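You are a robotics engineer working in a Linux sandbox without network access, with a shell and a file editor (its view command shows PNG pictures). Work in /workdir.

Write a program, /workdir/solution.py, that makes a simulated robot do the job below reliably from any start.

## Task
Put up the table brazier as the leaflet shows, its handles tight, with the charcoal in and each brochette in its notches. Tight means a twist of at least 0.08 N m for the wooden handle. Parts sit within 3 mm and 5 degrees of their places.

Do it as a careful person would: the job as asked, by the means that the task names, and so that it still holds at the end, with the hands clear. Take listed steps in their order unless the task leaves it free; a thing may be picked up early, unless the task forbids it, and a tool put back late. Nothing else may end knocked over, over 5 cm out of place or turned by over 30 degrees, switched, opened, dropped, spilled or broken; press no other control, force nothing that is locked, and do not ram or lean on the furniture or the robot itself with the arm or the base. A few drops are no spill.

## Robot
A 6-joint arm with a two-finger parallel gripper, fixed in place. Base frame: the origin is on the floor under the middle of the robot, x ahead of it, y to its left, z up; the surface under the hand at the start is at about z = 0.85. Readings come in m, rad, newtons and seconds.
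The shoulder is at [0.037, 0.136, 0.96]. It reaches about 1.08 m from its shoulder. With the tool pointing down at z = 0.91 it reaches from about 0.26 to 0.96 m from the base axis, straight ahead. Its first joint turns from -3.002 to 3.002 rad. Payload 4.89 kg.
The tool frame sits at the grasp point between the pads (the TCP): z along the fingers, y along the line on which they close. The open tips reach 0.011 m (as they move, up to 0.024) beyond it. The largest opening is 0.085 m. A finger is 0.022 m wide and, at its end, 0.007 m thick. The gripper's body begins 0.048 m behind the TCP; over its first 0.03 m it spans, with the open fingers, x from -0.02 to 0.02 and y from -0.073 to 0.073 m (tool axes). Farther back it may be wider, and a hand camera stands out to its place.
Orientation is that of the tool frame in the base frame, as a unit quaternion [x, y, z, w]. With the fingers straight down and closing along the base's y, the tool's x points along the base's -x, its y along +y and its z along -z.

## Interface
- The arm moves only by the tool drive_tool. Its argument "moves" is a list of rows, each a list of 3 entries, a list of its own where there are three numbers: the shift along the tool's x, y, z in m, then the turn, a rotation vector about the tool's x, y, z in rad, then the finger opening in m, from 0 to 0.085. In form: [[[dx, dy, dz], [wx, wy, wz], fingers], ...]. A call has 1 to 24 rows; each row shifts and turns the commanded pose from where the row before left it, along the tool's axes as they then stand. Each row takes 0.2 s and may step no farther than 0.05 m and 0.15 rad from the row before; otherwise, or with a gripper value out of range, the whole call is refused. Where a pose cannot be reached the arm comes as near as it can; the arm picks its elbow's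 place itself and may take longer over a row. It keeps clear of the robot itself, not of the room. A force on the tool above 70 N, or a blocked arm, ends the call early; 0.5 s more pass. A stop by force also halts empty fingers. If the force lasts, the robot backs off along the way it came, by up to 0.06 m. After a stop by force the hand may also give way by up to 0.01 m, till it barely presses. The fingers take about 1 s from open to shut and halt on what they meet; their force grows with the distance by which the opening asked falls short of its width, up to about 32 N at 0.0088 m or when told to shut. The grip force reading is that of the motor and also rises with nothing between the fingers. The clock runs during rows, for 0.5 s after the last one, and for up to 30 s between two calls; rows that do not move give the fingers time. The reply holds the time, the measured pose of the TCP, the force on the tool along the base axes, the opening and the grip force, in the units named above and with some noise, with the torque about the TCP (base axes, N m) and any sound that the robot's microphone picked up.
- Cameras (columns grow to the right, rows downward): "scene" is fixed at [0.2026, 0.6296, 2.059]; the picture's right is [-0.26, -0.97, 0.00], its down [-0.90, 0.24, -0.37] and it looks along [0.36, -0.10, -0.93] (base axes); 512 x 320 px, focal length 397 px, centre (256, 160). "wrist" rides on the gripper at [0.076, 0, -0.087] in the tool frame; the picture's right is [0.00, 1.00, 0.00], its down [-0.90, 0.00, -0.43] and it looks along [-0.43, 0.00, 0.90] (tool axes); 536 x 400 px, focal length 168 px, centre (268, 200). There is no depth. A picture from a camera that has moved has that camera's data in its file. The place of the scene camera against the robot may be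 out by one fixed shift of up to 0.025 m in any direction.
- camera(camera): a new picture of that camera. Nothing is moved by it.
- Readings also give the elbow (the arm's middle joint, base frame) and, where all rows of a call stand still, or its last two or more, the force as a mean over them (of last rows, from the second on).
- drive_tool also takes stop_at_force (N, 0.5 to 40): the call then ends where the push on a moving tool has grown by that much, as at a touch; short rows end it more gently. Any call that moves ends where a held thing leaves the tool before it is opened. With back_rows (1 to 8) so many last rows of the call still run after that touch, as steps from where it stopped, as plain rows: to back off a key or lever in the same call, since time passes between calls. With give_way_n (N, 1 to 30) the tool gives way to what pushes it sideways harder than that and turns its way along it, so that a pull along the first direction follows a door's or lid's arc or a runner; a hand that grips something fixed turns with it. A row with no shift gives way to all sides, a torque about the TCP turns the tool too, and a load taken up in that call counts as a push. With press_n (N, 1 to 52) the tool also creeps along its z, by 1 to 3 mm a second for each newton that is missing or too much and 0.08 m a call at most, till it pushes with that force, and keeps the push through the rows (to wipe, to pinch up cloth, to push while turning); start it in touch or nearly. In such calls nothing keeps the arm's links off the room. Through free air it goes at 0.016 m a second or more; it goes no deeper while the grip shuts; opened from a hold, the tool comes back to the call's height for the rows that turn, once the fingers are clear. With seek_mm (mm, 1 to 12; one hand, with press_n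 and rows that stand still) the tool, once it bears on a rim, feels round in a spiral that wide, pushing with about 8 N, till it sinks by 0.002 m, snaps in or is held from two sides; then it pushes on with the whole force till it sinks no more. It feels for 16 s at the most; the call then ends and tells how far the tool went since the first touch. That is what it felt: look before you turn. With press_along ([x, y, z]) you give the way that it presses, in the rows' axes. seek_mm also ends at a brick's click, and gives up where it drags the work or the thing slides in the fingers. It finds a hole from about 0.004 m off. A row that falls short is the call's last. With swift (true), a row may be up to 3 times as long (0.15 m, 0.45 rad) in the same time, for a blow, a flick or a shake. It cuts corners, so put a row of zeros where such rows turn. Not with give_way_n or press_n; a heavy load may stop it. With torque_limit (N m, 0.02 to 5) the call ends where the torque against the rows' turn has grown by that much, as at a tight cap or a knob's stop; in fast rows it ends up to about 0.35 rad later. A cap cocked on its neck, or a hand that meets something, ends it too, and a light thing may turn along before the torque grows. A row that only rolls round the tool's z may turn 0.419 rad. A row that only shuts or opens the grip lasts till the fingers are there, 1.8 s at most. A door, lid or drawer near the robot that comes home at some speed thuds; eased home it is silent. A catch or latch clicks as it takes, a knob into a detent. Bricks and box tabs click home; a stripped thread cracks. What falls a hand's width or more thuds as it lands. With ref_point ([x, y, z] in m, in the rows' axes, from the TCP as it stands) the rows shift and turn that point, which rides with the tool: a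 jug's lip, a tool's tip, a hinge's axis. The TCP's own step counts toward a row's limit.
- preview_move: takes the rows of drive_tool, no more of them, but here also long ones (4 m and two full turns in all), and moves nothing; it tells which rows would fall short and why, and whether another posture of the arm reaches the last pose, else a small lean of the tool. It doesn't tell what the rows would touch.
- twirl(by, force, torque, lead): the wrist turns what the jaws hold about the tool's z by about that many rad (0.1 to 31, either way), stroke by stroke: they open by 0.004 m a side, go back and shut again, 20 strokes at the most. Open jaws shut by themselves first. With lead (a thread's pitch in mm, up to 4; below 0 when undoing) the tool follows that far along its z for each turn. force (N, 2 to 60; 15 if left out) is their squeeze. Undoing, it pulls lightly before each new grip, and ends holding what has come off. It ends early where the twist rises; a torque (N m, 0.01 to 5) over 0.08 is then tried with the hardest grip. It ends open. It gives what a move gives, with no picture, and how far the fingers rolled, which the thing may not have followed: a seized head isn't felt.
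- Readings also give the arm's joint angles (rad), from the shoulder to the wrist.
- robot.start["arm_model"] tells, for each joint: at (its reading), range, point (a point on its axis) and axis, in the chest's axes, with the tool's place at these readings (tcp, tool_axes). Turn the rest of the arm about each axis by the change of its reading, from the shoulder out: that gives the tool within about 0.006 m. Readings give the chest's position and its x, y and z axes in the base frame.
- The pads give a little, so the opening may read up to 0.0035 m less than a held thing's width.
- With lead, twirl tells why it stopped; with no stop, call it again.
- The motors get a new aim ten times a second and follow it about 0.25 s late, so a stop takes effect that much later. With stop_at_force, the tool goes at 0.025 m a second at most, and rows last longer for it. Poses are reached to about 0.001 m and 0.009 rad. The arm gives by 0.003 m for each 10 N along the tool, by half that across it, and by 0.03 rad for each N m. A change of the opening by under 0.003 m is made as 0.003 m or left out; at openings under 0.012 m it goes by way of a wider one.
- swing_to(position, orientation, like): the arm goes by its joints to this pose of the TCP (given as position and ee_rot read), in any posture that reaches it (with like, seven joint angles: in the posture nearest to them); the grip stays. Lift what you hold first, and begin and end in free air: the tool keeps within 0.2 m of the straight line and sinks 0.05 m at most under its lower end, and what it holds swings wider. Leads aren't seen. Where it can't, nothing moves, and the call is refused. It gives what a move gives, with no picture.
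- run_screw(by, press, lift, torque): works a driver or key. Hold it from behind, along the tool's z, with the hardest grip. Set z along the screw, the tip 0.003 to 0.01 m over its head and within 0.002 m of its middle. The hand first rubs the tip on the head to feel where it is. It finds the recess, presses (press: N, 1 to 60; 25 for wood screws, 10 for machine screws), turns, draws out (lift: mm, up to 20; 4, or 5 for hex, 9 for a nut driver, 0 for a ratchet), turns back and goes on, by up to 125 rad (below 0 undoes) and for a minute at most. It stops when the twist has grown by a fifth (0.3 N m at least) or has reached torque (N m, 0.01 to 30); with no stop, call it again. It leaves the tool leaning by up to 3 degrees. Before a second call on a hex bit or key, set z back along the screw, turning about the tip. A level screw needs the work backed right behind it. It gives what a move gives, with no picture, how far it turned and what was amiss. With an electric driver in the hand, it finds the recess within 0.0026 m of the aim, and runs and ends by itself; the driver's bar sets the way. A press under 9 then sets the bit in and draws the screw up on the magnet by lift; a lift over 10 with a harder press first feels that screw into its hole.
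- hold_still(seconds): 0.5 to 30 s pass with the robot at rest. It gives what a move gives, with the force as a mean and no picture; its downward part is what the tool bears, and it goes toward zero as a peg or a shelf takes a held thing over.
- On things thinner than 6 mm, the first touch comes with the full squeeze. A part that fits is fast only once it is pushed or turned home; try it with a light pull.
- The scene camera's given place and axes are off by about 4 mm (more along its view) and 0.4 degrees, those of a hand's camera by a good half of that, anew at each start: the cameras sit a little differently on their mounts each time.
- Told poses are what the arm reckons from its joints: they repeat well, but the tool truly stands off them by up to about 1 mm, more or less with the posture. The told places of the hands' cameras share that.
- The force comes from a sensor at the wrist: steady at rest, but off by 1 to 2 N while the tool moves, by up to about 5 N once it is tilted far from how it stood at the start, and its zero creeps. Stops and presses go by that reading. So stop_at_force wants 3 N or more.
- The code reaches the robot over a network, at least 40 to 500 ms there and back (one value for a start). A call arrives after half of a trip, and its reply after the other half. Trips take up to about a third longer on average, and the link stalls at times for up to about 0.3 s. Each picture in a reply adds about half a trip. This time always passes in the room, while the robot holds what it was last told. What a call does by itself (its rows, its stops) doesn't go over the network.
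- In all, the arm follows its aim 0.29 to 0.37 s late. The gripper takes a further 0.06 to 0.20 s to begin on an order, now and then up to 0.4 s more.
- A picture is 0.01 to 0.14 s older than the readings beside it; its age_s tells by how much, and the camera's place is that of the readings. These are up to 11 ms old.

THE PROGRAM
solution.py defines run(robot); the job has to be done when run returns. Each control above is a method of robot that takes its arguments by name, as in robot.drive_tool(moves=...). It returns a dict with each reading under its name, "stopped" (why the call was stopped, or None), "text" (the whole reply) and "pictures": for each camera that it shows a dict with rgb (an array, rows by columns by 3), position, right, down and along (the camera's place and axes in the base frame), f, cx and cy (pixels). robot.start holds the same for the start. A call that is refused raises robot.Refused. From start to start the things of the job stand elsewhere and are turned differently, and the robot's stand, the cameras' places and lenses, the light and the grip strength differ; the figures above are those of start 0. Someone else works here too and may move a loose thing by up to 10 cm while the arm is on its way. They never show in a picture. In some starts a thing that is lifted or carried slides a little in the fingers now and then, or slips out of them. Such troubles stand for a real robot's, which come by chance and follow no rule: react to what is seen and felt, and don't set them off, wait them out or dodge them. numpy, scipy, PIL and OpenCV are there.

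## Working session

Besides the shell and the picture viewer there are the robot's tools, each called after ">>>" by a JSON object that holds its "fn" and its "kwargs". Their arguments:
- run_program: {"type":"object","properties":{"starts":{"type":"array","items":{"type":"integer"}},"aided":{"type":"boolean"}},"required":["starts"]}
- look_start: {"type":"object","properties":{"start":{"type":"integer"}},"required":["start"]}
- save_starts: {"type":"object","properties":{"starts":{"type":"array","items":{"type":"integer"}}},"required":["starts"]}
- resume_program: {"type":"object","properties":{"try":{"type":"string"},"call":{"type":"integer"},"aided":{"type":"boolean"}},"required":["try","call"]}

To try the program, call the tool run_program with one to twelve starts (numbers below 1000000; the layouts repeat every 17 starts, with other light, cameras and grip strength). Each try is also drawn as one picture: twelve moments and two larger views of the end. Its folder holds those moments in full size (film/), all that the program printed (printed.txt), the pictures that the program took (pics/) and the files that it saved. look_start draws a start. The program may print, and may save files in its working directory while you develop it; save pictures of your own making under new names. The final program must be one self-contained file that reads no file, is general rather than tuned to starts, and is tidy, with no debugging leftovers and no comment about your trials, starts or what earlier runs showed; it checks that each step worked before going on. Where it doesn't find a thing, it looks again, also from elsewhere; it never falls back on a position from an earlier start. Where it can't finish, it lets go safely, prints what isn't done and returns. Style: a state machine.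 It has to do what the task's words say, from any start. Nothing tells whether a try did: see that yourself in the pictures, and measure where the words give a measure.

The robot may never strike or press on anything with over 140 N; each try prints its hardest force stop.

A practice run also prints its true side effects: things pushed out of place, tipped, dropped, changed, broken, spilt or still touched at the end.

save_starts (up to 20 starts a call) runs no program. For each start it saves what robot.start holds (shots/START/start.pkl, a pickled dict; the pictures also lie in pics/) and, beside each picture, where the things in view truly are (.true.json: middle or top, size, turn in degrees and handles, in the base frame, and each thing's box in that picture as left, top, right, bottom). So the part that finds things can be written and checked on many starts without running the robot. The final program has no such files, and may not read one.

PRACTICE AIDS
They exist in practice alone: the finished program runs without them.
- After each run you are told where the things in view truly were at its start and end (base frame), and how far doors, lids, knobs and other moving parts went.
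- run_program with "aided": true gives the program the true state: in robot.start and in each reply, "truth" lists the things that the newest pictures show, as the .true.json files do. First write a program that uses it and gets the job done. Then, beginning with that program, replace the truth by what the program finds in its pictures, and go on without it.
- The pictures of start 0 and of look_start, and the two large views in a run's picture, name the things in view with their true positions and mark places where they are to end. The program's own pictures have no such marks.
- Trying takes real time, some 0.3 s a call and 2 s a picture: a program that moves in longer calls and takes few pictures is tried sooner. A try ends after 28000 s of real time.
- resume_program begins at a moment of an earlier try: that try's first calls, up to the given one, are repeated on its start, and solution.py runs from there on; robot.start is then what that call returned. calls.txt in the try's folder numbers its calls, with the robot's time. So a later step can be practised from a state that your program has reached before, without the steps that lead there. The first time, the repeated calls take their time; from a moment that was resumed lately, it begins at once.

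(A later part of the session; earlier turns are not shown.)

>>> {"fn": "run_program", "kwargs": {"starts": [1,5,6,7,12,14,15,16,4,9,8,10], "aided": true}}

```text
start 1: the program ran to its end; ended at 1759 s after 716 calls; force stops 0; side effects: none; picture: runs/024_start1/film.png
truly, at the start (base frame, m): brazier frame middle [0.642, 0.365, 0.898], turned -90.0 degrees; ash pan middle [0.585, 0.86, 0.868], turned 36.0 degrees; fire grate middle [0.592, 0.673, 0.873], turned 19.0 degrees; charcoal briquette middle [0.775, 0.417, 0.866], turned 170.0 degrees; charcoal briquette middle [0.477, 0.468, 0.86], turned -135.0 degrees; charcoal briquette middle [0.483, 0.294, 0.86], turned -95.0 degrees; charcoal briquette middle [0.551, 0.381, 0.872], turned 127.0 degrees; charcoal briquette middle [0.542, 0.275, 0.872], turned -90.0 degrees; charcoal briquette middle [0.507, 0.212, 0.865], turned -77.0 degrees; end plate middle [0.574, 0.572, 0.892], turned 0.0 degrees; notched side middle [0.743, 0.485, 0.892], turned -90.0 degrees; end plate middle [0.574, 0.156, 0.892], turned 0.0 degrees; notched side middle [0.743, 0.245, 0.892], turned -90.0 degrees; kefta brochette middle [0.665, 0.113, 0.878], turned -90.0 degrees; chicken brochette middle [0.665, 0.035, 0.878], turned -90.0 degrees; pepper brochette middle [0.666, -0.043, 0.878], turned -90.0 degrees
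truly, at the end (base frame, m): brazier frame middle [0.642, 0.365, 0.898], turned -90.0 degrees; ash pan middle [0.642, 0.364, 0.9], turned 90.0 degrees; fire grate middle [0.643, 0.365, 0.919], turned 90.0 degrees; charcoal briquette middle [0.619, 0.365, 0.922], turned 179.0 degrees; charcoal briquette middle [0.666, 0.433, 0.922], turned -136.0 degrees; charcoal briquette middle [0.666, 0.366, 0.922], turned -110.0 degrees; charcoal briquette middle [0.666, 0.297, 0.922], turned 130.0 degrees; charcoal briquette middle [0.618, 0.296, 0.922], turned -76.0 degrees; charcoal briquette middle [0.619, 0.432, 0.922], turned -48.0 degrees; end plate middle [0.642, 0.481, 0.922], turned 0.0 degrees; notched side middle [0.692, 0.365, 0.922], turned -90.0 degrees; end plate middle [0.641, 0.25, 0.922], turned 0.0 degrees; notched side middle [0.507, 0.539, 0.86], turned -91.0 degrees; kefta brochette middle [0.665, 0.113, 0.878], turned -90.0 degrees; chicken brochette middle [0.666, 0.035, 0.878], turned -90.0 degrees; pepper brochette middle [0.666, -0.043, 0.878], turned -90.0 degrees
111 step 2 CARRY DROP at [-191 -121   74]
377 step 10 CHECK the notched side is gone from its place
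424 step 10 SET the notched side does not go into its place
475 step 10 SET the notched side does not go into its place
493 step 10 EXAMINE the notched side is not where it was
575 step 11 CARRY DROP at [-92 188 123]
592 step 11 EXAMINE there is no way to take the notched side
596 step 11 DRAG the fingers do not get onto the notched side
641 step 11 EXAMINE there is no way to take the notched side
644 step 11 DRAG the fingers do not get onto the notched side
649 step 11 EXAMINE there is no way to take the notched side
652 step 11 DRAG the fingers do not get onto the notched side
657 step 11 EXAMINE there is no way to take the notched side
660 step 11 DRAG the fingers do not get onto the notched side
706 step 11 EXAMINE there is no way to take the notched side
710 step 11 DRAG the fingers do not get onto the notched side
715 step 11 EXAMINE there is no way to take the notched side
not done: notched side, handle, handle, kefta brochette, chicken brochette, pepper brochette, pepper brochette, chicken brochette, kefta brochette
end 716 undone [11, 12, 13, 14, 15, 16, 17, 18, 19] t 3321

start 5: the program ran to its end; ended at 2583 s after 1010 calls; force stops 0; side effects: none; picture: runs/024_start5/film.png
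truly, at the start (base frame, m): brazier frame middle [0.692, 0.315, 0.898], turned -90.0 degrees; ash pan middle [0.675, 0.816, 0.867], turned 26.0 degrees; fire grate middle [0.692, 0.615, 0.873], turned 0.0 degrees; charcoal briquette middle [0.588, 0.481, 0.872], turned 72.0 degrees; charcoal briquette middle [0.592, 0.405, 0.872], turned -90.0 degrees; charcoal briquette middle [0.514, 0.305, 0.86], turned 84.0 degrees; charcoal briquette middle [0.513, 0.172, 0.86], turned -46.0 degrees; charcoal briquette middle [0.551, 0.181, 0.864], turned -88.0 degrees; charcoal briquette middle [0.604, 0.335, 0.872], turned -18.0 degrees; end plate middle [0.624, 0.522, 0.892], turned 0.0 degrees; notched side middle [0.793, 0.435, 0.892], turned -90.0 degrees; end plate middle [0.624, 0.106, 0.892], turned 0.0 degrees; notched side middle [0.793, 0.195, 0.892], turned -90.0 degrees; kefta brochette middle [0.715, 0.063, 0.878], turned -90.0 degrees; chicken brochette middle [0.716, -0.015, 0.878], turned -90.0 degrees; pepper brochette middle [0.716, -0.093, 0.878], turned -90.0 degrees
truly, at the end (base frame, m): brazier frame middle [0.692, 0.315, 0.898], turned -90.0 degrees; ash pan middle [0.693, 0.315, 0.9], turned 90.0 degrees; fire grate middle [0.693, 0.315, 0.919], turned 90.0 degrees; charcoal briquette middle [0.716, 0.384, 0.922], turned 10.0 degrees; charcoal briquette middle [0.717, 0.315, 0.922], turned -110.0 degrees; charcoal briquette middle [0.669, 0.248, 0.922], turned 81.0 degrees; charcoal briquette middle [0.669, 0.316, 0.922], turned -49.0 degrees; charcoal briquette middle [0.672, 0.383, 0.922], turned 40.0 degrees; charcoal briquette middle [0.716, 0.247, 0.922], turned -16.0 degrees; end plate middle [0.691, 0.2, 0.922], turned -180.0 degrees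; notched side middle [0.743, 0.315, 0.922], turned -90.0 degrees; end plate middle [0.692, 0.431, 0.922], turned 0.0 degrees; notched side middle [0.641, 0.316, 0.922], turned 90.0 degrees; kefta brochette middle [0.67, 0.231, 0.947], turned -90.0 degrees; chicken brochette middle [0.671, 0.265, 0.947], turned -90.0 degrees; pepper brochette middle [0.671, 0.298, 0.947], turned -90.0 degrees
82 step 0 CHECK the ash pan is off its place by 1.8 mm and 0.7 degrees
135 step 1 CHECK the grate is off its place by 1.3 mm and 0.2 degrees
349 step 8 CARRY DROP at [-71 169  88]
389 step 9 EXAMINE there is no way to take the end plate
436 step 9 CARRY DROP at [-86 188  92]
524 step 10 CARRY DROP at [ 64  75 132]
579 step 11 CARRY DROP at [-52  -6 142]
629 step 11 CHOOSE one notched side is missing
673 step 11 EXAMINE the notched side is not where it was
the brazier is put up
end 1010 undone [] t 4396

start 6: the program ran to its end; ended at 2858 s after 1109 calls; force stops 0; side effects: none; picture: runs/024_start6/film.png
truly, at the start (base frame, m): brazier frame middle [0.592, 0.315, 0.898], turned -90.0 degrees; ash pan middle [0.58, 0.783, 0.87], turned 115.0 degrees; fire grate middle [0.525, 0.598, 0.873], turned 171.0 degrees; charcoal briquette middle [0.739, 0.583, 0.864], turned 84.0 degrees; charcoal briquette middle [0.413, 0.42, 0.86], turned 172.0 degrees; charcoal briquette middle [0.488, 0.255, 0.872], turned 18.0 degrees; charcoal briquette middle [0.41, 0.168, 0.86], turned -147.0 degrees; charcoal briquette middle [0.409, 0.343, 0.86], turned -105.0 degrees; charcoal briquette middle [0.436, 0.24, 0.86], turned 102.0 degrees; end plate middle [0.524, 0.522, 0.892], turned 0.0 degrees; notched side middle [0.693, 0.435, 0.892], turned -90.0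 degrees; end plate middle [0.524, 0.106, 0.892], turned 0.0 degrees; notched side middle [0.693, 0.195, 0.892], turned -90.0 degrees; kefta brochette middle [0.615, 0.063, 0.878], turned -90.0 degrees; chicken brochette middle [0.616, -0.015, 0.878], turned -90.0 degrees; pepper brochette middle [0.616, -0.093, 0.878], turned -90.0 degrees
truly, at the end (base frame, m): brazier frame middle [0.592, 0.315, 0.898], turned -90.0 degrees; ash pan middle [0.592, 0.316, 0.9], turned 90.0 degrees; fire grate middle [0.593, 0.315, 0.919], turned -90.0 degrees; charcoal briquette middle [0.57, 0.384, 0.922], turned 89.0 degrees; charcoal briquette middle [0.616, 0.383, 0.922], turned 161.0 degrees; charcoal briquette middle [0.617, 0.247, 0.922], turned 18.0 degrees; charcoal briquette middle [0.569, 0.247, 0.922], turned -143.0 degrees; charcoal briquette middle [0.615, 0.315, 0.922], turned -139.0 degrees; charcoal briquette middle [0.569, 0.315, 0.922], turned 79.0 degrees; end plate middle [0.593, 0.2, 0.922], turned -180.0 degrees; notched side middle [0.643, 0.315, 0.922], turned -90.0 degrees; end plate middle [0.592, 0.43, 0.922], turned 0.0 degrees; notched side middle [0.542, 0.315, 0.922], turned -90.0 degrees; kefta brochette middle [0.571, 0.23, 0.947], turned -90.0 degrees; chicken brochette middle [0.57, 0.263, 0.947], turned -90.0 degrees; pepper brochette middle [0.57, 0.297, 0.947], turned -90.0 degrees
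138 step 3 CARRY DROP at [-145  -69   31]
154 step 3 EXAMINE the briquette is not where it was
284 step 7 SET the briquette is not in the fingers
345 step 8 CARRY DROP at [-69 181  76]
453 step 10 CARRY DROP at [ 52   3 164]
511 step 11 CARRY DROP at [ 101 -119   98]
826 step 19 CARRY DROP at [  39 -111  124]
841 step 19 EXAMINE the kefta brochette is not where it was
888 step 19 CHOOSE one kefta brochette is missing
933 step 19 EXAMINE the kefta brochette is not where it was
961 step 19 CHOOSE one kefta brochette is missing
1000 step 19 CHOOSE one kefta brochette is missing
1039 step 19 CHOOSE one kefta brochette is missing
1064 step 19 EXAMINE the kefta brochette is not where it was
the brazier is put up
end 1109 undone [] t 4546

start 7: the program ran to its end; ended at 1875 s after 720 calls; force stops 0; side effects: none; picture: runs/024_start7/film.png
truly, at the start (base frame, m): brazier frame middle [0.692, 0.365, 0.898], turned -90.0 degrees; ash pan middle [0.661, 0.836, 0.87], turned 146.0 degrees; fire grate middle [0.692, 0.665, 0.873], turned 0.0 degrees; charcoal briquette middle [0.598, 0.195, 0.872], turned 69.0 degrees; charcoal briquette middle [0.529, 0.449, 0.86], turned -4.0 degrees; charcoal briquette middle [0.557, 0.393, 0.865], turned -123.0 degrees; charcoal briquette middle [0.526, 0.314, 0.86], turned -80.0 degrees; charcoal briquette middle [0.605, 0.336, 0.872], turned 85.0 degrees; charcoal briquette middle [0.545, 0.241, 0.86], turned 56.0 degrees; end plate middle [0.624, 0.572, 0.892], turned 0.0 degrees; notched side middle [0.793, 0.485, 0.892], turned -90.0 degrees; end plate middle [0.624, 0.156, 0.892], turned 0.0 degrees; notched side middle [0.793, 0.245, 0.892], turned -90.0 degrees; kefta brochette middle [0.715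, 0.113, 0.878], turned -90.0 degrees; chicken brochette middle [0.715, 0.035, 0.878], turned -90.0 degrees; pepper brochette middle [0.715, -0.043, 0.878], turned -90.0 degrees
truly, at the end (base frame, m): brazier frame middle [0.692, 0.365, 0.898], turned -90.0 degrees; ash pan middle [0.693, 0.365, 0.9], turned 90.0 degrees; fire grate middle [0.692, 0.365, 0.919], turned 90.0 degrees; charcoal briquette middle [0.669, 0.298, 0.922], turned -10.0 degrees; charcoal briquette middle [0.714, 0.434, 0.922], turned -1.0 degrees; charcoal briquette middle [0.669, 0.433, 0.922], turned -97.0 degrees; charcoal briquette middle [0.713, 0.365, 0.922], turned -95.0 degrees; charcoal briquette middle [0.713, 0.297, 0.922], turned 102.0 degrees; charcoal briquette middle [0.669, 0.365, 0.922], turned 51.0 degrees; end plate middle [0.692, 0.25, 0.922], turned 180.0 degrees; notched side middle [0.552, 0.645, 0.858], turned -90.0 degrees; end plate middle [0.692, 0.48, 0.922], turned 0.0 degrees; notched side middle [0.828, 0.368, 0.874], turned -129.0 degrees; kefta brochette middle [0.716, 0.113, 0.878], turned -90.0 degrees; chicken brochette middle [0.716, 0.035, 0.878], turned -90.0 degrees; pepper brochette middle [0.716, -0.043, 0.878], turned -90.0 degrees
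91 step 0 CHECK the ash pan is off its place by 1.3 mm and 0.2 degrees
269 step 6 CARRY DROP at [-118  -72   84]
354 step 8 CARRY DROP at [-11 119 120]
435 step 9 CARRY DROP at [-100  278   75]
528 step 10 CARRY DROP at [ 32 -66 158]
611 step 10 SET the notched side does not go into its place
629 step 10 EXAMINE the notched side is not where it was
642 step 10 EXAMINE there is no way to take the notched side
646 step 10 DRAG the fingers do not get onto the notched side
651 step 10 EXAMINE the notched side is not where it was
703 step 10 EXAMINE there is no way to take the notched side
703 step 10 DRAG there is no way to shift the notched side
709 step 10 EXAMINE there is no way to take the notched side
709 step 10 DRAG there is no way to shift the notched side
714 step 10 EXAMINE there is no way to take the notched side
718 step 10 DRAG the fingers do not get onto the notched side
not done: notched side, notched side, handle, handle, kefta brochette, chicken brochette, pepper brochette, pepper brochette, chicken brochette, kefta brochette
end 720 undone [10, 11, 12, 13, 14, 15, 16, 17, 18, 19] t 3576

start 12: the program ran to its end; ended at 2440 s after 950 calls; force stops 0; side effects: none; picture: runs/024_start12/film.png
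truly, at the start (base frame, m): brazier frame middle [0.692, 0.365, 0.898], turned -90.0 degrees; ash pan middle [0.666, 0.831, 0.87], turned 12.0 degrees; fire grate middle [0.692, 0.665, 0.873], turned 0.0 degrees; charcoal briquette middle [0.592, 0.515, 0.872], turned -90.0 degrees; charcoal briquette middle [0.543, 0.478, 0.86], turned -41.0 degrees; charcoal briquette middle [0.592, 0.299, 0.872], turned 126.0 degrees; charcoal briquette middle [0.545, 0.36, 0.86], turned -126.0 degrees; charcoal briquette middle [0.507, 0.298, 0.86], turned 110.0 degrees; charcoal briquette middle [0.527, 0.219, 0.86], turned 30.0 degrees; end plate middle [0.624, 0.572, 0.892], turned 0.0 degrees; notched side middle [0.793, 0.485, 0.892], turned -90.0 degrees; end plate middle [0.624, 0.156, 0.892], turned 0.0 degrees; notched side middle [0.793, 0.245, 0.892], turned -90.0 degrees; kefta brochette middle [0.715, 0.113, 0.878], turned -90.0 degrees; chicken brochette middle [0.715, 0.035, 0.878], turned -90.0 degrees; pepper brochette middle [0.716, -0.043, 0.878], turned -90.0 degrees
truly, at the end (base frame, m): brazier frame middle [0.692, 0.365, 0.898], turned -90.0 degrees; ash pan middle [0.692, 0.366, 0.9], turned 90.0 degrees; fire grate middle [0.692, 0.366, 0.919], turned 90.0 degrees; charcoal briquette middle [0.668, 0.365, 0.922], turned -152.0 degrees; charcoal briquette middle [0.715, 0.434, 0.922], turned -22.0 degrees; charcoal briquette middle [0.716, 0.297, 0.922], turned 128.0 degrees; charcoal briquette middle [0.716, 0.365, 0.922], turned -126.0 degrees; charcoal briquette middle [0.668, 0.434, 0.922], turned 127.0 degrees; charcoal briquette middle [0.669, 0.297, 0.922], turned 37.0 degrees; end plate middle [0.691, 0.48, 0.922], turned 0.0 degrees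; notched side middle [0.641, 0.365, 0.922], turned -90.0 degrees; end plate middle [0.691, 0.249, 0.922], turned 0.0 degrees; notched side middle [0.741, 0.366, 0.922], turned -90.0 degrees; kefta brochette middle [0.67, 0.28, 0.947], turned -90.0 degrees; chicken brochette middle [0.67, 0.314, 0.947], turned -90.0 degrees; pepper brochette middle [0.671, 0.348, 0.947], turned -90.0 degrees
164 step 4 CARRY DROP at [-174   48   98]
354 step 10 CARRY DROP at [ 101 -119   88]
380 step 10 CARRY the arm did not get through (stopped in row 5: the held thing left the tool; the commanded pose is now the mea
424 step 10 CHECK the notched side is off its place by 2.3 mm and 0.1 degrees
496 step 10 CHECK the notched side is off its place by 2.1 mm and 0.1 degrees
787 step 18 CARRY DROP at [  10 -260   92]
866 step 18 CHECK the chicken brochette is off its place by 2.2 mm and 0.1 degrees
904 step 19 CARRY DROP at [  22 -291   55]
the brazier is put up
end 950 undone [] t 4100

start 14: the program ran to its end; ended at 3516 s after 1273 calls; force stops 0; side effects: none; picture: runs/024_start14/film.png
truly, at the start (base frame, m): brazier frame middle [0.592, 0.315, 0.898], turned -90.0 degrees; ash pan middle [0.592, 0.73, 0.87], turned 0.0 degrees; fire grate middle [0.592, 0.615, 0.873], turned 0.0 degrees; charcoal briquette middle [0.492, 0.465, 0.872], turned -90.0 degrees; charcoal briquette middle [0.399, 0.422, 0.86], turned -154.0 degrees; charcoal briquette middle [0.44, 0.324, 0.86], turned -163.0 degrees; charcoal briquette middle [0.397, 0.267, 0.86], turned 138.0 degrees; charcoal briquette middle [0.507, 0.299, 0.872], turned -100.0 degrees; charcoal briquette middle [0.489, 0.206, 0.872], turned -163.0 degrees; end plate middle [0.524, 0.522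, 0.892], turned 0.0 degrees; notched side middle [0.693, 0.435, 0.892], turned -90.0 degrees; end plate middle [0.524, 0.106, 0.892], turned 0.0 degrees; notched side middle [0.693, 0.195, 0.892], turned -90.0 degrees; kefta brochette middle [0.615, 0.063, 0.878], turned -90.0 degrees; chicken brochette middle [0.616, -0.015, 0.878], turned -90.0 degrees; pepper brochette middle [0.616, -0.093, 0.878], turned -90.0 degrees
truly, at the end (base frame, m): brazier frame middle [0.592, 0.315, 0.898], turned -90.0 degrees; ash pan middle [0.593, 0.315, 0.9], turned 90.0 degrees; fire grate middle [0.593, 0.315, 0.919], turned 90.0 degrees; charcoal briquette middle [0.616, 0.384, 0.922], turned -170.0 degrees; charcoal briquette middle [0.57, 0.384, 0.922], turned -154.0 degrees; charcoal briquette middle [0.569, 0.316, 0.922], turned 124.0 degrees; end plate middle [0.592, 0.431, 0.922], turned 0.0 degrees; notched side middle [0.542, 0.316, 0.922], turned -90.0 degrees; notched side middle [0.642, 0.316, 0.922], turned 90.0 degrees; kefta brochette middle [0.571, 0.23, 0.947], turned -90.0 degrees; chicken brochette middle [0.57, 0.264, 0.947], turned -90.0 degrees; pepper brochette middle [0.57, 0.298, 0.947], turned -90.0 degrees; pepper brochette middle [0.57, 0.331, 0.947], turned -90.0 degrees; chicken brochette middle [0.578, 0.366, 0.947], turned -90.0 degrees; wooden handle middle [0.591, 0.475, 0.915], turned 30.0 degrees; brazier leaflet middle [0.811, 0.839, 0.983], turned -90.0 degrees
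278 step 8 PICK DROP at [-68 207  45]
372 step 10 CARRY DROP at [ 100 -120   71]
441 step 11 CARRY DROP at [101 119  91]
485 step 11 CHECK the notched side is off its place by 2.4 mm and 0.1 degrees
557 step 12 CARRY DROP at [-201 -146   46]
613 step 13 CARRY the arm did not get through (stopped in row 7: the held thing left the tool; the commanded pose is now the mea
885 step 19 CARRY the arm did not get through (stopped in row 12: the held thing left the tool; the commanded pose is now the me
936 step 19 CHOOSE one kefta brochette is missing
975 step 19 CHOOSE one kefta brochette is missing
996 step 19 CHOOSE one kefta brochette is missing
1035 step 19 CHOOSE one kefta brochette is missing
1074 step 19 CHOOSE one kefta brochette is missing
1095 step 19 CHOOSE one kefta brochette is missing
1134 step 19 CHOOSE one kefta brochette is missing
1173 step 19 CHOOSE one kefta brochette is missing
1194 step 19 CHOOSE one kefta brochette is missing
1233 step 19 CHOOSE one kefta brochette is missing
1272 step 19 CHOOSE one kefta brochette is missing
not done: kefta brochette
end 1273 undone [19] t 5078

start 15: the program ran to its end; ended at 1688 s after 605 calls; force stops 0; side effects: none; picture: runs/024_start15/film.png
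truly, at the start (base frame, m): brazier frame middle [0.642, 0.415, 0.898], turned -90.0 degrees; ash pan middle [0.561, 0.888, 0.869], turned 179.0 degrees; fire grate middle [0.642, 0.715, 0.873], turned 0.0 degrees; charcoal briquette middle [0.538, 0.577, 0.872], turned -93.0 degrees; charcoal briquette middle [0.489, 0.462, 0.86], turned -61.0 degrees; charcoal briquette middle [0.478, 0.375, 0.86], turned -35.0 degrees; charcoal briquette middle [0.536, 0.331, 0.872], turned 45.0 degrees; charcoal briquette middle [0.456, 0.269, 0.86], turned 28.0 degrees; charcoal briquette middle [0.542, 0.265, 0.872], turned -90.0 degrees; end plate middle [0.574, 0.622, 0.892], turned 0.0 degrees; notched side middle [0.743, 0.535, 0.892], turned -90.0 degrees; end plate middle [0.574, 0.206, 0.892], turned 0.0 degrees; notched side middle [0.743, 0.295, 0.892], turned -90.0 degrees; kefta brochette middle [0.665, 0.163, 0.878], turned -90.0 degrees; chicken brochette middle [0.665, 0.085, 0.878], turned -90.0 degrees; pepper brochette middle [0.665, 0.007, 0.878], turned -90.0 degrees
truly, at the end (base frame, m): brazier frame middle [0.642, 0.415, 0.898], turned -90.0 degrees; ash pan middle [0.643, 0.415, 0.9], turned 90.0 degrees; fire grate middle [0.642, 0.415, 0.919], turned 90.0 degrees; charcoal briquette middle [0.666, 0.483, 0.922], turned -139.0 degrees; charcoal briquette middle [0.666, 0.415, 0.922], turned -73.0 degrees; charcoal briquette middle [0.619, 0.415, 0.922], turned -68.0 degrees; charcoal briquette middle [0.619, 0.483, 0.922], turned 44.0 degrees; notched side middle [0.506, 0.733, 0.859], turned 90.0 degrees; notched side middle [0.691, 0.416, 0.922], turned -90.0 degrees; kefta brochette middle [0.665, 0.163, 0.878], turned -90.0 degrees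; chicken brochette middle [0.665, 0.085, 0.878], turned -90.0 degrees; pepper brochette middle [0.666, 0.007, 0.878], turned -90.0 degrees; pepper brochette middle [0.666, -0.032, 0.878], turned -90.0 degrees; chicken brochette middle [0.665, 0.046, 0.878], turned -90.0 degrees; kefta brochette middle [0.665, 0.124, 0.878], turned -90.0 degrees; wooden handle middle [0.492, 0.034, 0.865], turned 20.0 degrees
47 step 0 PICK the ash pan has been moved
359 step 10 CARRY DROP at [ 75  81 118]
436 step 11 CHOOSE one notched side is missing
493 step 11 CARRY the arm did not get through (stopped in row 6: the held thing left the tool; the commanded pose is now the mea
508 step 11 EXAMINE there is no way to take the notched side
513 step 11 DRAG the fingers do not get onto the notched side
541 step 11 EXAMINE the notched side is not where it was
555 step 11 EXAMINE there is no way to take the notched side
559 step 11 DRAG the fingers do not get onto the notched side
564 step 11 EXAMINE there is no way to take the notched side
567 step 11 DRAG the fingers do not get onto the notched side
595 step 11 EXAMINE there is no way to take the notched side
599 step 11 DRAG the fingers do not get onto the notched side
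604 step 11 EXAMINE there is no way to take the notched side
not done: notched side, handle, handle, kefta brochette, chicken brochette, pepper brochette, pepper brochette, chicken brochette, kefta brochette
end 605 undone [11, 12, 13, 14, 15, 16, 17, 18, 19] t 2935

start 16: the program ran to its end; ended at 2230 s after 775 calls; force stops 0; side effects: none; picture: runs/024_start16/film.png
truly, at the start (base frame, m): brazier frame middle [0.742, 0.365, 0.898], turned -90.0 degrees; ash pan middle [0.721, 0.844, 0.869], turned 50.0 degrees; fire grate middle [0.742, 0.665, 0.873], turned 0.0 degrees; charcoal briquette middle [0.642, 0.515, 0.872], turned -90.0 degrees; charcoal briquette middle [0.648, 0.469, 0.872], turned -97.0 degrees; charcoal briquette middle [0.574, 0.252, 0.86], turned 67.0 degrees; charcoal briquette middle [0.636, 0.391, 0.872], turned 141.0 degrees; charcoal briquette middle [0.581, 0.343, 0.86], turned 97.0 degrees; charcoal briquette middle [0.631, 0.278, 0.872], turned -91.0 degrees; end plate middle [0.674, 0.572, 0.892], turned 0.0 degrees; notched side middle [0.843, 0.485, 0.892], turned -90.0 degrees; end plate middle [0.674, 0.156, 0.892], turned 0.0 degrees; notched side middle [0.843, 0.245, 0.892], turned -90.0 degrees; kefta brochette middle [0.765, 0.113, 0.878], turned -90.0 degrees; chicken brochette middle [0.765, 0.035, 0.878], turned -90.0 degrees; pepper brochette middle [0.765, -0.043, 0.878], turned -90.0 degrees
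truly, at the end (base frame, m): brazier frame middle [0.742, 0.365, 0.898], turned -90.0 degrees; ash pan middle [0.742, 0.368, 0.9], turned 90.0 degrees; fire grate middle [0.742, 0.365, 0.919], turned 90.0 degrees; charcoal briquette middle [0.717, 0.365, 0.922], turned 164.0 degrees; charcoal briquette middle [0.766, 0.433, 0.922], turned -48.0 degrees; charcoal briquette middle [0.718, 0.434, 0.922], turned 80.0 degrees; charcoal briquette middle [0.765, 0.365, 0.922], turned 116.0 degrees; charcoal briquette middle [0.718, 0.297, 0.922], turned 85.0 degrees; charcoal briquette middle [0.765, 0.297, 0.922], turned -92.0 degrees; end plate middle [0.741, 0.25, 0.922], turned -180.0 degrees; notched side middle [0.692, 0.364, 0.922], turned -90.0 degrees; end plate middle [0.742, 0.481, 0.922], turned 0.0 degrees; notched side middle [0.792, 0.365, 0.922], turned -90.0 degrees; kefta brochette middle [0.721, 0.28, 0.947], turned -90.0 degrees; chicken brochette middle [0.721, 0.314, 0.947], turned -90.0 degrees; pepper brochette middle [0.72, 0.348, 0.947], turned -90.0 degrees
284 step 8 CARRY DROP at [-66 178  89]
324 step 9 EXAMINE there is no way to take the end plate
400 step 10 CARRY DROP at [ 101 -119   58]
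725 step 19 CARRY DROP at [-111 -166  109]
the brazier is put up
end 775 undone [] t 3796

start 4: the program ran to its end; ended at 1743 s after 611 calls; force stops 0; side effects: none; picture: runs/024_start4/film.png
truly, at the start (base frame, m): brazier frame middle [0.792, 0.365, 0.898], turned -90.0 degrees; ash pan middle [0.734, 0.83, 0.87], turned -168.0 degrees; fire grate middle [0.702, 0.674, 0.873], turned 7.0 degrees; charcoal briquette middle [0.691, 0.529, 0.872], turned 95.0 degrees; charcoal briquette middle [0.653, 0.464, 0.864], turned 90.0 degrees; charcoal briquette middle [0.657, 0.395, 0.865], turned 145.0 degrees; charcoal briquette middle [0.704, 0.213, 0.872], turned 32.0 degrees; charcoal briquette middle [0.598, 0.231, 0.86], turned -160.0 degrees; charcoal briquette middle [0.637, 0.289, 0.86], turned 131.0 degrees; end plate middle [0.724, 0.572, 0.892], turned 0.0 degrees; notched side middle [0.893, 0.485, 0.892], turned -90.0 degrees; end plate middle [0.724, 0.156, 0.892], turned 0.0 degrees; notched side middle [0.893, 0.245, 0.892], turned -90.0 degrees; kefta brochette middle [0.815, 0.113, 0.878], turned -90.0 degrees; chicken brochette middle [0.815, 0.035, 0.878], turned -90.0 degrees; pepper brochette middle [0.815, -0.043, 0.878], turned -90.0 degrees
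truly, at the end (base frame, m): brazier frame middle [0.792, 0.365, 0.898], turned -90.0 degrees; ash pan middle [0.792, 0.366, 0.9], turned -90.0 degrees; fire grate middle [0.792, 0.364, 0.919], turned 90.0 degrees; charcoal briquette middle [0.816, 0.365, 0.922], turned 18.0 degrees; charcoal briquette middle [0.768, 0.432, 0.922], turned 12.0 degrees; charcoal briquette middle [0.768, 0.364, 0.922], turned 148.0 degrees; charcoal briquette middle [0.816, 0.296, 0.922], turned -11.0 degrees; charcoal briquette middle [0.768, 0.297, 0.922], turned -159.0 degrees; charcoal briquette middle [0.815, 0.432, 0.922], turned 56.0 degrees; end plate middle [0.791, 0.481, 0.922], turned 0.0 degrees; notched side middle [0.843, 0.365, 0.922], turned -90.0 degrees; end plate middle [0.792, 0.25, 0.922], turned 0.0 degrees; notched side middle [0.866, 0.255, 0.887], turned -90.0 degrees; kefta brochette middle [0.815, 0.113, 0.878], turned -90.0 degrees; chicken brochette middle [0.815, 0.035, 0.878], turned -90.0 degrees; pepper brochette middle [0.815, -0.043, 0.878], turned -90.0 degrees
141 step 3 CARRY DROP at [-123  -62   57]
308 step 8 PICK DROP at [-67 207  50]
388 step 10 CARRY DROP at [  92 -108   71]
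434 step 10 CHECK the notched side is off its place by 2.3 mm and 0.1 degrees
464 step 11 EXAMINE there is no way to take the notched side
471 step 11 EXAMINE there is no view of the notched side
477 step 11 EXAMINE the notched side is not where it was
496 step 11 PICK the notched side has been moved
510 step 11 PICK the notched side is not in the fingers
526 step 11 EXAMINE the notched side is not where it was
538 step 11 EXAMINE the notched side is not where it was
557 step 11 PICK the notched side is not in the fingers
573 step 11 EXAMINE the notched side is not where it was
591 step 11 PICK the arm did not get through (stopped in row 5: the force on the tool changed by as much as was asked; the comm
596 step 11 EXAMINE the notched side is not where it was
610 step 11 EXAMINE there is no way to take the notched side
not done: notched side, handle, handle, kefta brochette, chicken brochette, pepper brochette, pepper brochette, chicken brochette, kefta brochette
end 611 undone [11, 12, 13, 14, 15, 16, 17, 18, 19] t 2889

start 9: the program ran to its end; ended at 2294 s after 877 calls; force stops 0; side effects: none; picture: runs/024_start9/film.png
truly, at the start (base frame, m): brazier frame middle [0.742, 0.365, 0.898], turned -90.0 degrees; ash pan middle [0.687, 0.849, 0.869], turned -57.0 degrees; fire grate middle [0.714, 0.674, 0.873], turned -178.0 degrees; charcoal briquette middle [0.649, 0.5, 0.872], turned 169.0 degrees; charcoal briquette middle [0.642, 0.455, 0.872], turned -90.0 degrees; charcoal briquette middle [0.603, 0.377, 0.864], turned -90.0 degrees; charcoal briquette middle [0.546, 0.39, 0.86], turned 2.0 degrees; charcoal briquette middle [0.557, 0.298, 0.86], turned 103.0 degrees; charcoal briquette middle [0.566, 0.224, 0.86], turned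 133.0 degrees; end plate middle [0.674, 0.572, 0.892], turned 0.0 degrees; notched side middle [0.843, 0.485, 0.892], turned -90.0 degrees; end plate middle [0.674, 0.156, 0.892], turned 0.0 degrees; notched side middle [0.843, 0.245, 0.892], turned -90.0 degrees; kefta brochette middle [0.765, 0.113, 0.878], turned -90.0 degrees; chicken brochette middle [0.765, 0.035, 0.878], turned -90.0 degrees; pepper brochette middle [0.765, -0.043, 0.878], turned -90.0 degrees
truly, at the end (base frame, m): brazier frame middle [0.742, 0.365, 0.898], turned -90.0 degrees; ash pan middle [0.743, 0.365, 0.9], turned -90.0 degrees; fire grate middle [0.742, 0.365, 0.919], turned -90.0 degrees; charcoal briquette middle [0.765, 0.364, 0.922], turned 168.0 degrees; charcoal briquette middle [0.765, 0.297, 0.922], turned -118.0 degrees; charcoal briquette middle [0.719, 0.433, 0.922], turned 75.0 degrees; charcoal briquette middle [0.765, 0.433, 0.922], turned -12.0 degrees; charcoal briquette middle [0.718, 0.297, 0.922], turned 97.0 degrees; charcoal briquette middle [0.719, 0.365, 0.922], turned 116.0 degrees; end plate middle [0.742, 0.48, 0.922], turned 1.0 degrees; notched side middle [0.793, 0.365, 0.922], turned -90.0 degrees; end plate middle [0.741, 0.25, 0.922], turned 0.0 degrees; notched side middle [0.692, 0.365, 0.922], turned -90.0 degrees; kefta brochette middle [0.722, 0.281, 0.947], turned -90.0 degrees; chicken brochette middle [0.721, 0.313, 0.947], turned -90.0 degrees; pepper brochette middle [0.721, 0.348, 0.947], turned -90.0 degrees
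448 step 12 CARRY DROP at [-21  99 154]
465 step 12 EXAMINE the handle is not where it was
484 step 12 PICK the handle is not in the fingers
507 step 12 PICK the handle is not in the fingers
758 step 17 CARRY DROP at [  19 -349   69]
773 step 17 EXAMINE the pepper brochette is not where it was
the brazier is put up
end 877 undone [] t 3951

start 8: the program ran to its end; ended at 1747 s after 676 calls; force stops 0; side effects: none; picture: runs/024_start8/film.png
truly, at the start (base frame, m): brazier frame middle [0.592, 0.465, 0.898], turned -90.0 degrees; ash pan middle [0.532, 0.911, 0.87], turned -6.0 degrees; fire grate middle [0.514, 0.767, 0.873], turned -179.0 degrees; charcoal briquette middle [0.483, 0.631, 0.872], turned 48.0 degrees; charcoal briquette middle [0.415, 0.581, 0.86], turned 89.0 degrees; charcoal briquette middle [0.411, 0.412, 0.86], turned -130.0 degrees; charcoal briquette middle [0.492, 0.461, 0.872], turned -9.0 degrees; charcoal briquette middle [0.411, 0.357, 0.86], turned 41.0 degrees; charcoal briquette middle [0.496, 0.386, 0.872], turned 104.0 degrees; end plate middle [0.524, 0.672, 0.892], turned 0.0 degrees; notched side middle [0.693, 0.585, 0.892], turned -90.0 degrees; end plate middle [0.524, 0.256, 0.892], turned 0.0 degrees; notched side middle [0.693, 0.345, 0.892], turned -90.0 degrees; kefta brochette middle [0.615, 0.213, 0.878], turned -90.0 degrees; chicken brochette middle [0.615, 0.135, 0.878], turned -90.0 degrees; pepper brochette middle [0.615, 0.057, 0.878], turned -90.0 degrees
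truly, at the end (base frame, m): brazier frame middle [0.587, 0.465, 0.898], turned -88.0 degrees; ash pan middle [0.587, 0.465, 0.9], turned 92.0 degrees; fire grate middle [0.587, 0.466, 0.919], turned -88.0 degrees; charcoal briquette middle [0.611, 0.467, 0.922], turned -27.0 degrees; charcoal briquette middle [0.608, 0.534, 0.922], turned 80.0 degrees; charcoal briquette middle [0.566, 0.397, 0.922], turned -144.0 degrees; charcoal briquette middle [0.613, 0.399, 0.922], turned -9.0 degrees; charcoal briquette middle [0.563, 0.465, 0.922], turned 10.0 degrees; charcoal briquette middle [0.561, 0.533, 0.922], turned -40.0 degrees; end plate middle [0.592, 0.35, 0.922], turned 2.0 degrees; notched side middle [0.664, 0.618, 0.876], turned -41.0 degrees; end plate middle [0.581, 0.579, 0.922], turned 2.0 degrees; notched side middle [0.637, 0.465, 0.922], turned -88.0 degrees; chicken brochette middle [0.615, 0.135, 0.878], turned -90.0 degrees; pepper brochette middle [0.615, 0.057, 0.878], turned -90.0 degrees; pepper brochette middle [0.615, 0.018, 0.878], turned -90.0 degrees
55 step 0 CARRY the arm did not get through (stopped in row 13: the held thing left the tool; the commanded pose is now the me
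137 step 2 CARRY DROP at [-118  -95   42]
328 step 8 CARRY DROP at [-67 188  71]
374 step 9 PICK the arm did not get through (stopped in row 17: the force on the tool changed by as much as was asked; the com
380 step 9 EXAMINE there is no way to take the end plate
390 step 9 EXAMINE there is no way to take the end plate
465 step 10 CARRY DROP at [83 91 96]
540 step 11 CHOOSE one notched side is missing
597 step 11 CARRY the arm did not get through (stopped in row 11: the held thing left the tool; the commanded pose is now the me
613 step 11 EXAMINE there is no way to take the notched side
616 step 11 DRAG the fingers do not get onto the notched side
621 step 11 EXAMINE there is no way to take the notched side
625 step 11 DRAG the fingers do not get onto the notched side
654 step 11 EXAMINE there is no way to take the notched side
657 step 11 DRAG the fingers do not get onto the notched side
662 step 11 EXAMINE there is no way to take the notched side
665 step 11 DRAG the fingers do not get onto the notched side
670 step 11 EXAMINE there is no way to take the notched side
674 step 11 DRAG the fingers do not get onto the notched side
not done: notched side, handle, handle, kefta brochette, chicken brochette, pepper brochette, pepper brochette, chicken brochette, kefta brochette
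end 676 undone [11, 12, 13, 14, 15, 16, 17, 18, 19] t 3201

start 10: the program ran to its end; ended at 1931 s after 744 calls; force stops 0; side effects: none; picture: runs/024_start10/film.png
truly, at the start (base frame, m): brazier frame middle [0.692, 0.365, 0.898], turned -90.0 degrees; ash pan middle [0.697, 0.864, 0.868], turned 98.0 degrees; fire grate middle [0.652, 0.667, 0.873], turned -3.0 degrees; charcoal briquette middle [0.559, 0.522, 0.866], turned -48.0 degrees; charcoal briquette middle [0.592, 0.455, 0.872], turned -90.0 degrees; charcoal briquette middle [0.544, 0.21, 0.864], turned -86.0 degrees; charcoal briquette middle [0.516, 0.309, 0.86], turned -158.0 degrees; charcoal briquette middle [0.495, 0.213, 0.86], turned -64.0 degrees; charcoal briquette middle [0.542, 0.372, 0.86], turned -81.0 degrees; end plate middle [0.624, 0.572, 0.892], turned 0.0 degrees; notched side middle [0.793, 0.485, 0.892], turned -90.0 degrees; end plate middle [0.624, 0.156, 0.892], turned 0.0 degrees; notched side middle [0.793, 0.245, 0.892], turned -90.0 degrees; kefta brochette middle [0.715, 0.113, 0.878], turned -90.0 degrees; chicken brochette middle [0.715, 0.035, 0.878], turned -90.0 degrees; pepper brochette middle [0.716, -0.043, 0.878], turned -90.0 degrees
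truly, at the end (base frame, m): brazier frame middle [0.692, 0.365, 0.898], turned -90.0 degrees; ash pan middle [0.691, 0.364, 0.9], turned 90.0 degrees; fire grate middle [0.691, 0.364, 0.919], turned 90.0 degrees; charcoal briquette middle [0.667, 0.365, 0.922], turned -69.0 degrees; charcoal briquette middle [0.714, 0.364, 0.922], turned -118.0 degrees; charcoal briquette middle [0.667, 0.295, 0.922], turned -15.0 degrees; charcoal briquette middle [0.714, 0.432, 0.922], turned 57.0 degrees; charcoal briquette middle [0.667, 0.431, 0.922], turned 40.0 degrees; charcoal briquette middle [0.715, 0.296, 0.922], turned -69.0 degrees; end plate middle [0.691, 0.481, 0.922], turned 0.0 degrees; notched side middle [0.793, 0.484, 0.892], turned -90.0 degrees; notched side middle [0.743, 0.365, 0.922], turned -90.0 degrees; kefta brochette middle [0.715, 0.114, 0.878], turned -89.0 degrees; chicken brochette middle [0.715, 0.035, 0.878], turned -90.0 degrees; pepper brochette middle [0.716, -0.043, 0.878], turned -90.0 degrees; pepper brochette middle [0.716, -0.082, 0.878], turned -90.0 degrees
48 step 0 PICK the ash pan has been moved
109 step 1 PICK the arm did not get through (stopped in row 7: the held thing left the tool; the commanded pose is now the mea
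217 step 4 CARRY DROP at [13 61 87]
269 step 4 CHECK the briquette is off its place by 6.5 mm and 76.3 degrees
303 step 4 CARRY the arm did not get through (stopped in row 15: the held thing left the tool; the commanded pose is now the me
345 step 5 EXAMINE the briquette is not where it was
440 step 6 CARRY DROP at [-107   76   64]
576 step 9 CARRY DROP at [ -81 -206   54]
643 step 9 CHECK the end plate is off its place by 1.9 mm and 0.3 degrees
686 step 10 CARRY DROP at [ 101 -119   88]
741 step 11 CARRY DROP at [100 120  98]
744 step 11 SEARCH there is no view of that part of the table
744 step 11 CHOOSE one notched side is missing
744 step 11 SURVEY there is no view of that part of the table
744 step 11 CHOOSE one notched side is missing
744 step 11 SURVEY there is no view of that part of the table
744 step 11 SURVEY there is no view of that part of the table
744 step 11 CHOOSE one notched side is missing
744 step 11 SURVEY there is no view of that part of the table
744 step 11 SURVEY there is no view of that part of the table
744 step 11 CHOOSE one notched side is missing
744 step 11 SURVEY there is no view of that part of the table
not done: notched side, handle, handle, kefta brochette, chicken brochette, pepper brochette, pepper brochette, chicken brochette, kefta brochette
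end 744 undone [11, 12, 13, 14, 15, 16, 17, 18, 19] t 3516
```

```bash
cd /workdir
show(){ awk -v a=$2 -v b=$3 '{n=($1=="!!")?$2:($1~/^[0-9]+$/?$1:$2)} n+0>=a && n+0<=b' runs/024_start$1/verbose.txt | grep -v "^   stop" | cut -c1-135; }; show 1 350 520; echo; show 7 560 630; echo; grep -h "check" runs/024_start*/verbose.txt | wc -l
```

```text
   held 355 [-0.  -0.3  0. ] [0. 0.] sup 0.85 w 2.9 f 18 err [0.2 0.2 0.2] t2
   held 360 [ 0.  -0.1  0. ] [-0. -0.] sup 0.61 w 2.9 f 18 err [ 0.4 -0.4  1.1] t0
   lower 367 h 0.6 drift [-0.   0.  -0.1] off [0.2 0.1]
!! 377 CHECK the notched side is gone from its place
390 step 10 notched side [51.8 16.2 62.4] tilt 9 merit 0.59 plan 3.8 lean 13 final 1 err [ 2.9 16.2  2.4] t3 t 1665
   held 398 [-0.  -0.5 -0. ] [-0. -0.] sup 0.59 w 3.2 f 19 err [-0.1 14.5  5.3] t8
   held 401 [-0.   0.3  0. ] [ 0. -0.] sup 0.58 w 2.9 f 19 err [ 0.6 14.6  6.5] t4
   lower 407 h 12.3 drift [ 0.1 -0.3 -0. ] off [-0.2  0. ]
   held 409 [0.  0.1 0. ] [ 0. -0.] sup 0.21 w 2.9 f 19 err [ -0.2  19.5 -10.6] t12
   lower 415 h 12.5 drift [ 0.  -0.4 -0. ] off [ 0.2 -0.3]
   held 417 [ 0.  -0.3  0. ] [-0. -0.] sup 0.32 w 2.9 f 18 err [  0.4  19.  -10. ] t13
   lower 423 h 12.5 drift [ 0.3 -0.4 -0. ] off [0.3 0.1]
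!! 424 SET the notched side does not go into its place
   held 426 [0.  0.4 0. ] [ 0. -0.] sup 0.42 w 2.9 f 19 err [  0.7  19.4 -10.1] t12
   held 429 [ 0.  -0.2  0. ] [-0. -0.] sup 0.57 w 2.9 f 18 err [  0.6  19.  -10.2] t12
   lower 433 h 11.7 drift [0. 0. 0.] off [-0.  -0.1]
439 step 10 notched side [-170.3  162.6   18.2] tilt 0 merit 0.43 plan 1.7 lean 0 final 1 err [-0.2 20.7  0.2] t0 t 1813
   held 448 [-0.   0.2 -0. ] [0. 0.] sup 0.83 w 2.9 f 19 err [ 0.4 21.9  1. ] t0
   held 451 [-0.  -0.1  0. ] [ 0. -0.] sup 0.62 w 2.9 f 19 err [ 0.2 21.6  1.8] t0
   lower 457 h 11.7 drift [ 0.   0.1 -0.2] off [-0.3  1.3]
   held 459 [ 0.  -0.4  0. ] [-0. -0.] sup 0.42 w 2.9 f 18 
   lower 466 h 11.6 drift [ 0.2 -0.1 -0.2] off [-0.4  0.1]
   held 468 [ 0.  -0.3  0. ] [ 0. -0.] sup 0.43 w 2.9 f 19 
   lower 474 h 11.6 drift [ 0.2 -0.1 -0.2] off [-0.9  1.6]
!! 475 SET the notched side does not go into its place
   held 477 [-0.  -0.3  0. ] [-0. -0.] sup 0.41 w 2.9 f 18 
   held 480 [-0.   0.1  0. ] [ 0. -0.] sup 0.67 w 2.9 f 19 
   lower 487 h 0.2 drift [0. 0. 0.] off [-0.5 -0.6]
!! 493 EXAMINE the notched side is not where it was
506 step 10 notched side [100.9 120.1  30.3] tilt 2 merit 0.83 plan 2.0 lean 2 final 1 err [-0.   0.1  0.3] t2 t 2095
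   held 516 [-0.  -0.2  0. ] [-0.  0.] sup 0.80 w 2.9 f 18 err [-0.1 -0.  -0.2] t2
   held 519 [0.  0.3 0. ] [ 0. -0.] sup 0.55 w 2.9 f 19 err [ 0.7 -0.3  0.6] t0

survey 578 [('notched side', 1)] [692.1 364.2 891.7] t 2468
582 step 10 notched side [101.8 120.   30.5] tilt 2 merit 0.79 plan 2.2 lean 2 final 1 err [0.7 0.1 0.5] t3 t 2499
   held 589 [ 0.  -0.2  0. ] [-0.  0.] sup 0.80 w 2.9 f 37 err [-0.6 -0.1 -0.2] t2
   held 592 [0.  0.1 0. ] [-0.  0.] sup 0.75 w 2.9 f 37 err [-0.4 -0.3  0.6] t0
   lower 598 h 30.2 drift [ 0.1  0.3 -0.1] off [0.6 0. ]
   held 600 [0. 0. 0.] [0. 0.] sup 0.71 w 2.9 f 37 err [-0.4 -0.1  0. ] t0
   lower 604 h 30.5 drift [ 0.   0.3 -0. ] off [-0.2 -0.3]
   held 606 [-0.  -0.1  0. ] [-0. -0.] sup 0.72 w 2.9 f 37 err [0.  0.1 0.7] t0
   lower 610 h 30.0 drift [-0.1  0.1 -0.1] off [ 0.3 -0.1]
!! 611 SET the notched side does not go into its place
   held 613 [ 0.  -0.1  0. ] [-0.  0.] sup 0.75 w 2.9 f 38 err [-0.3  0.  -0. ] t0
   held 616 [0. 0. 0.] [-0.  0.] sup 0.88 w 2.9 f 38 err [0.  0.2 0.6] t0
   lower 623 h 0.3 drift [0. 0. 0.] off [-0.7  0.6]
!! 629 EXAMINE the notched side is not where it was

185
```

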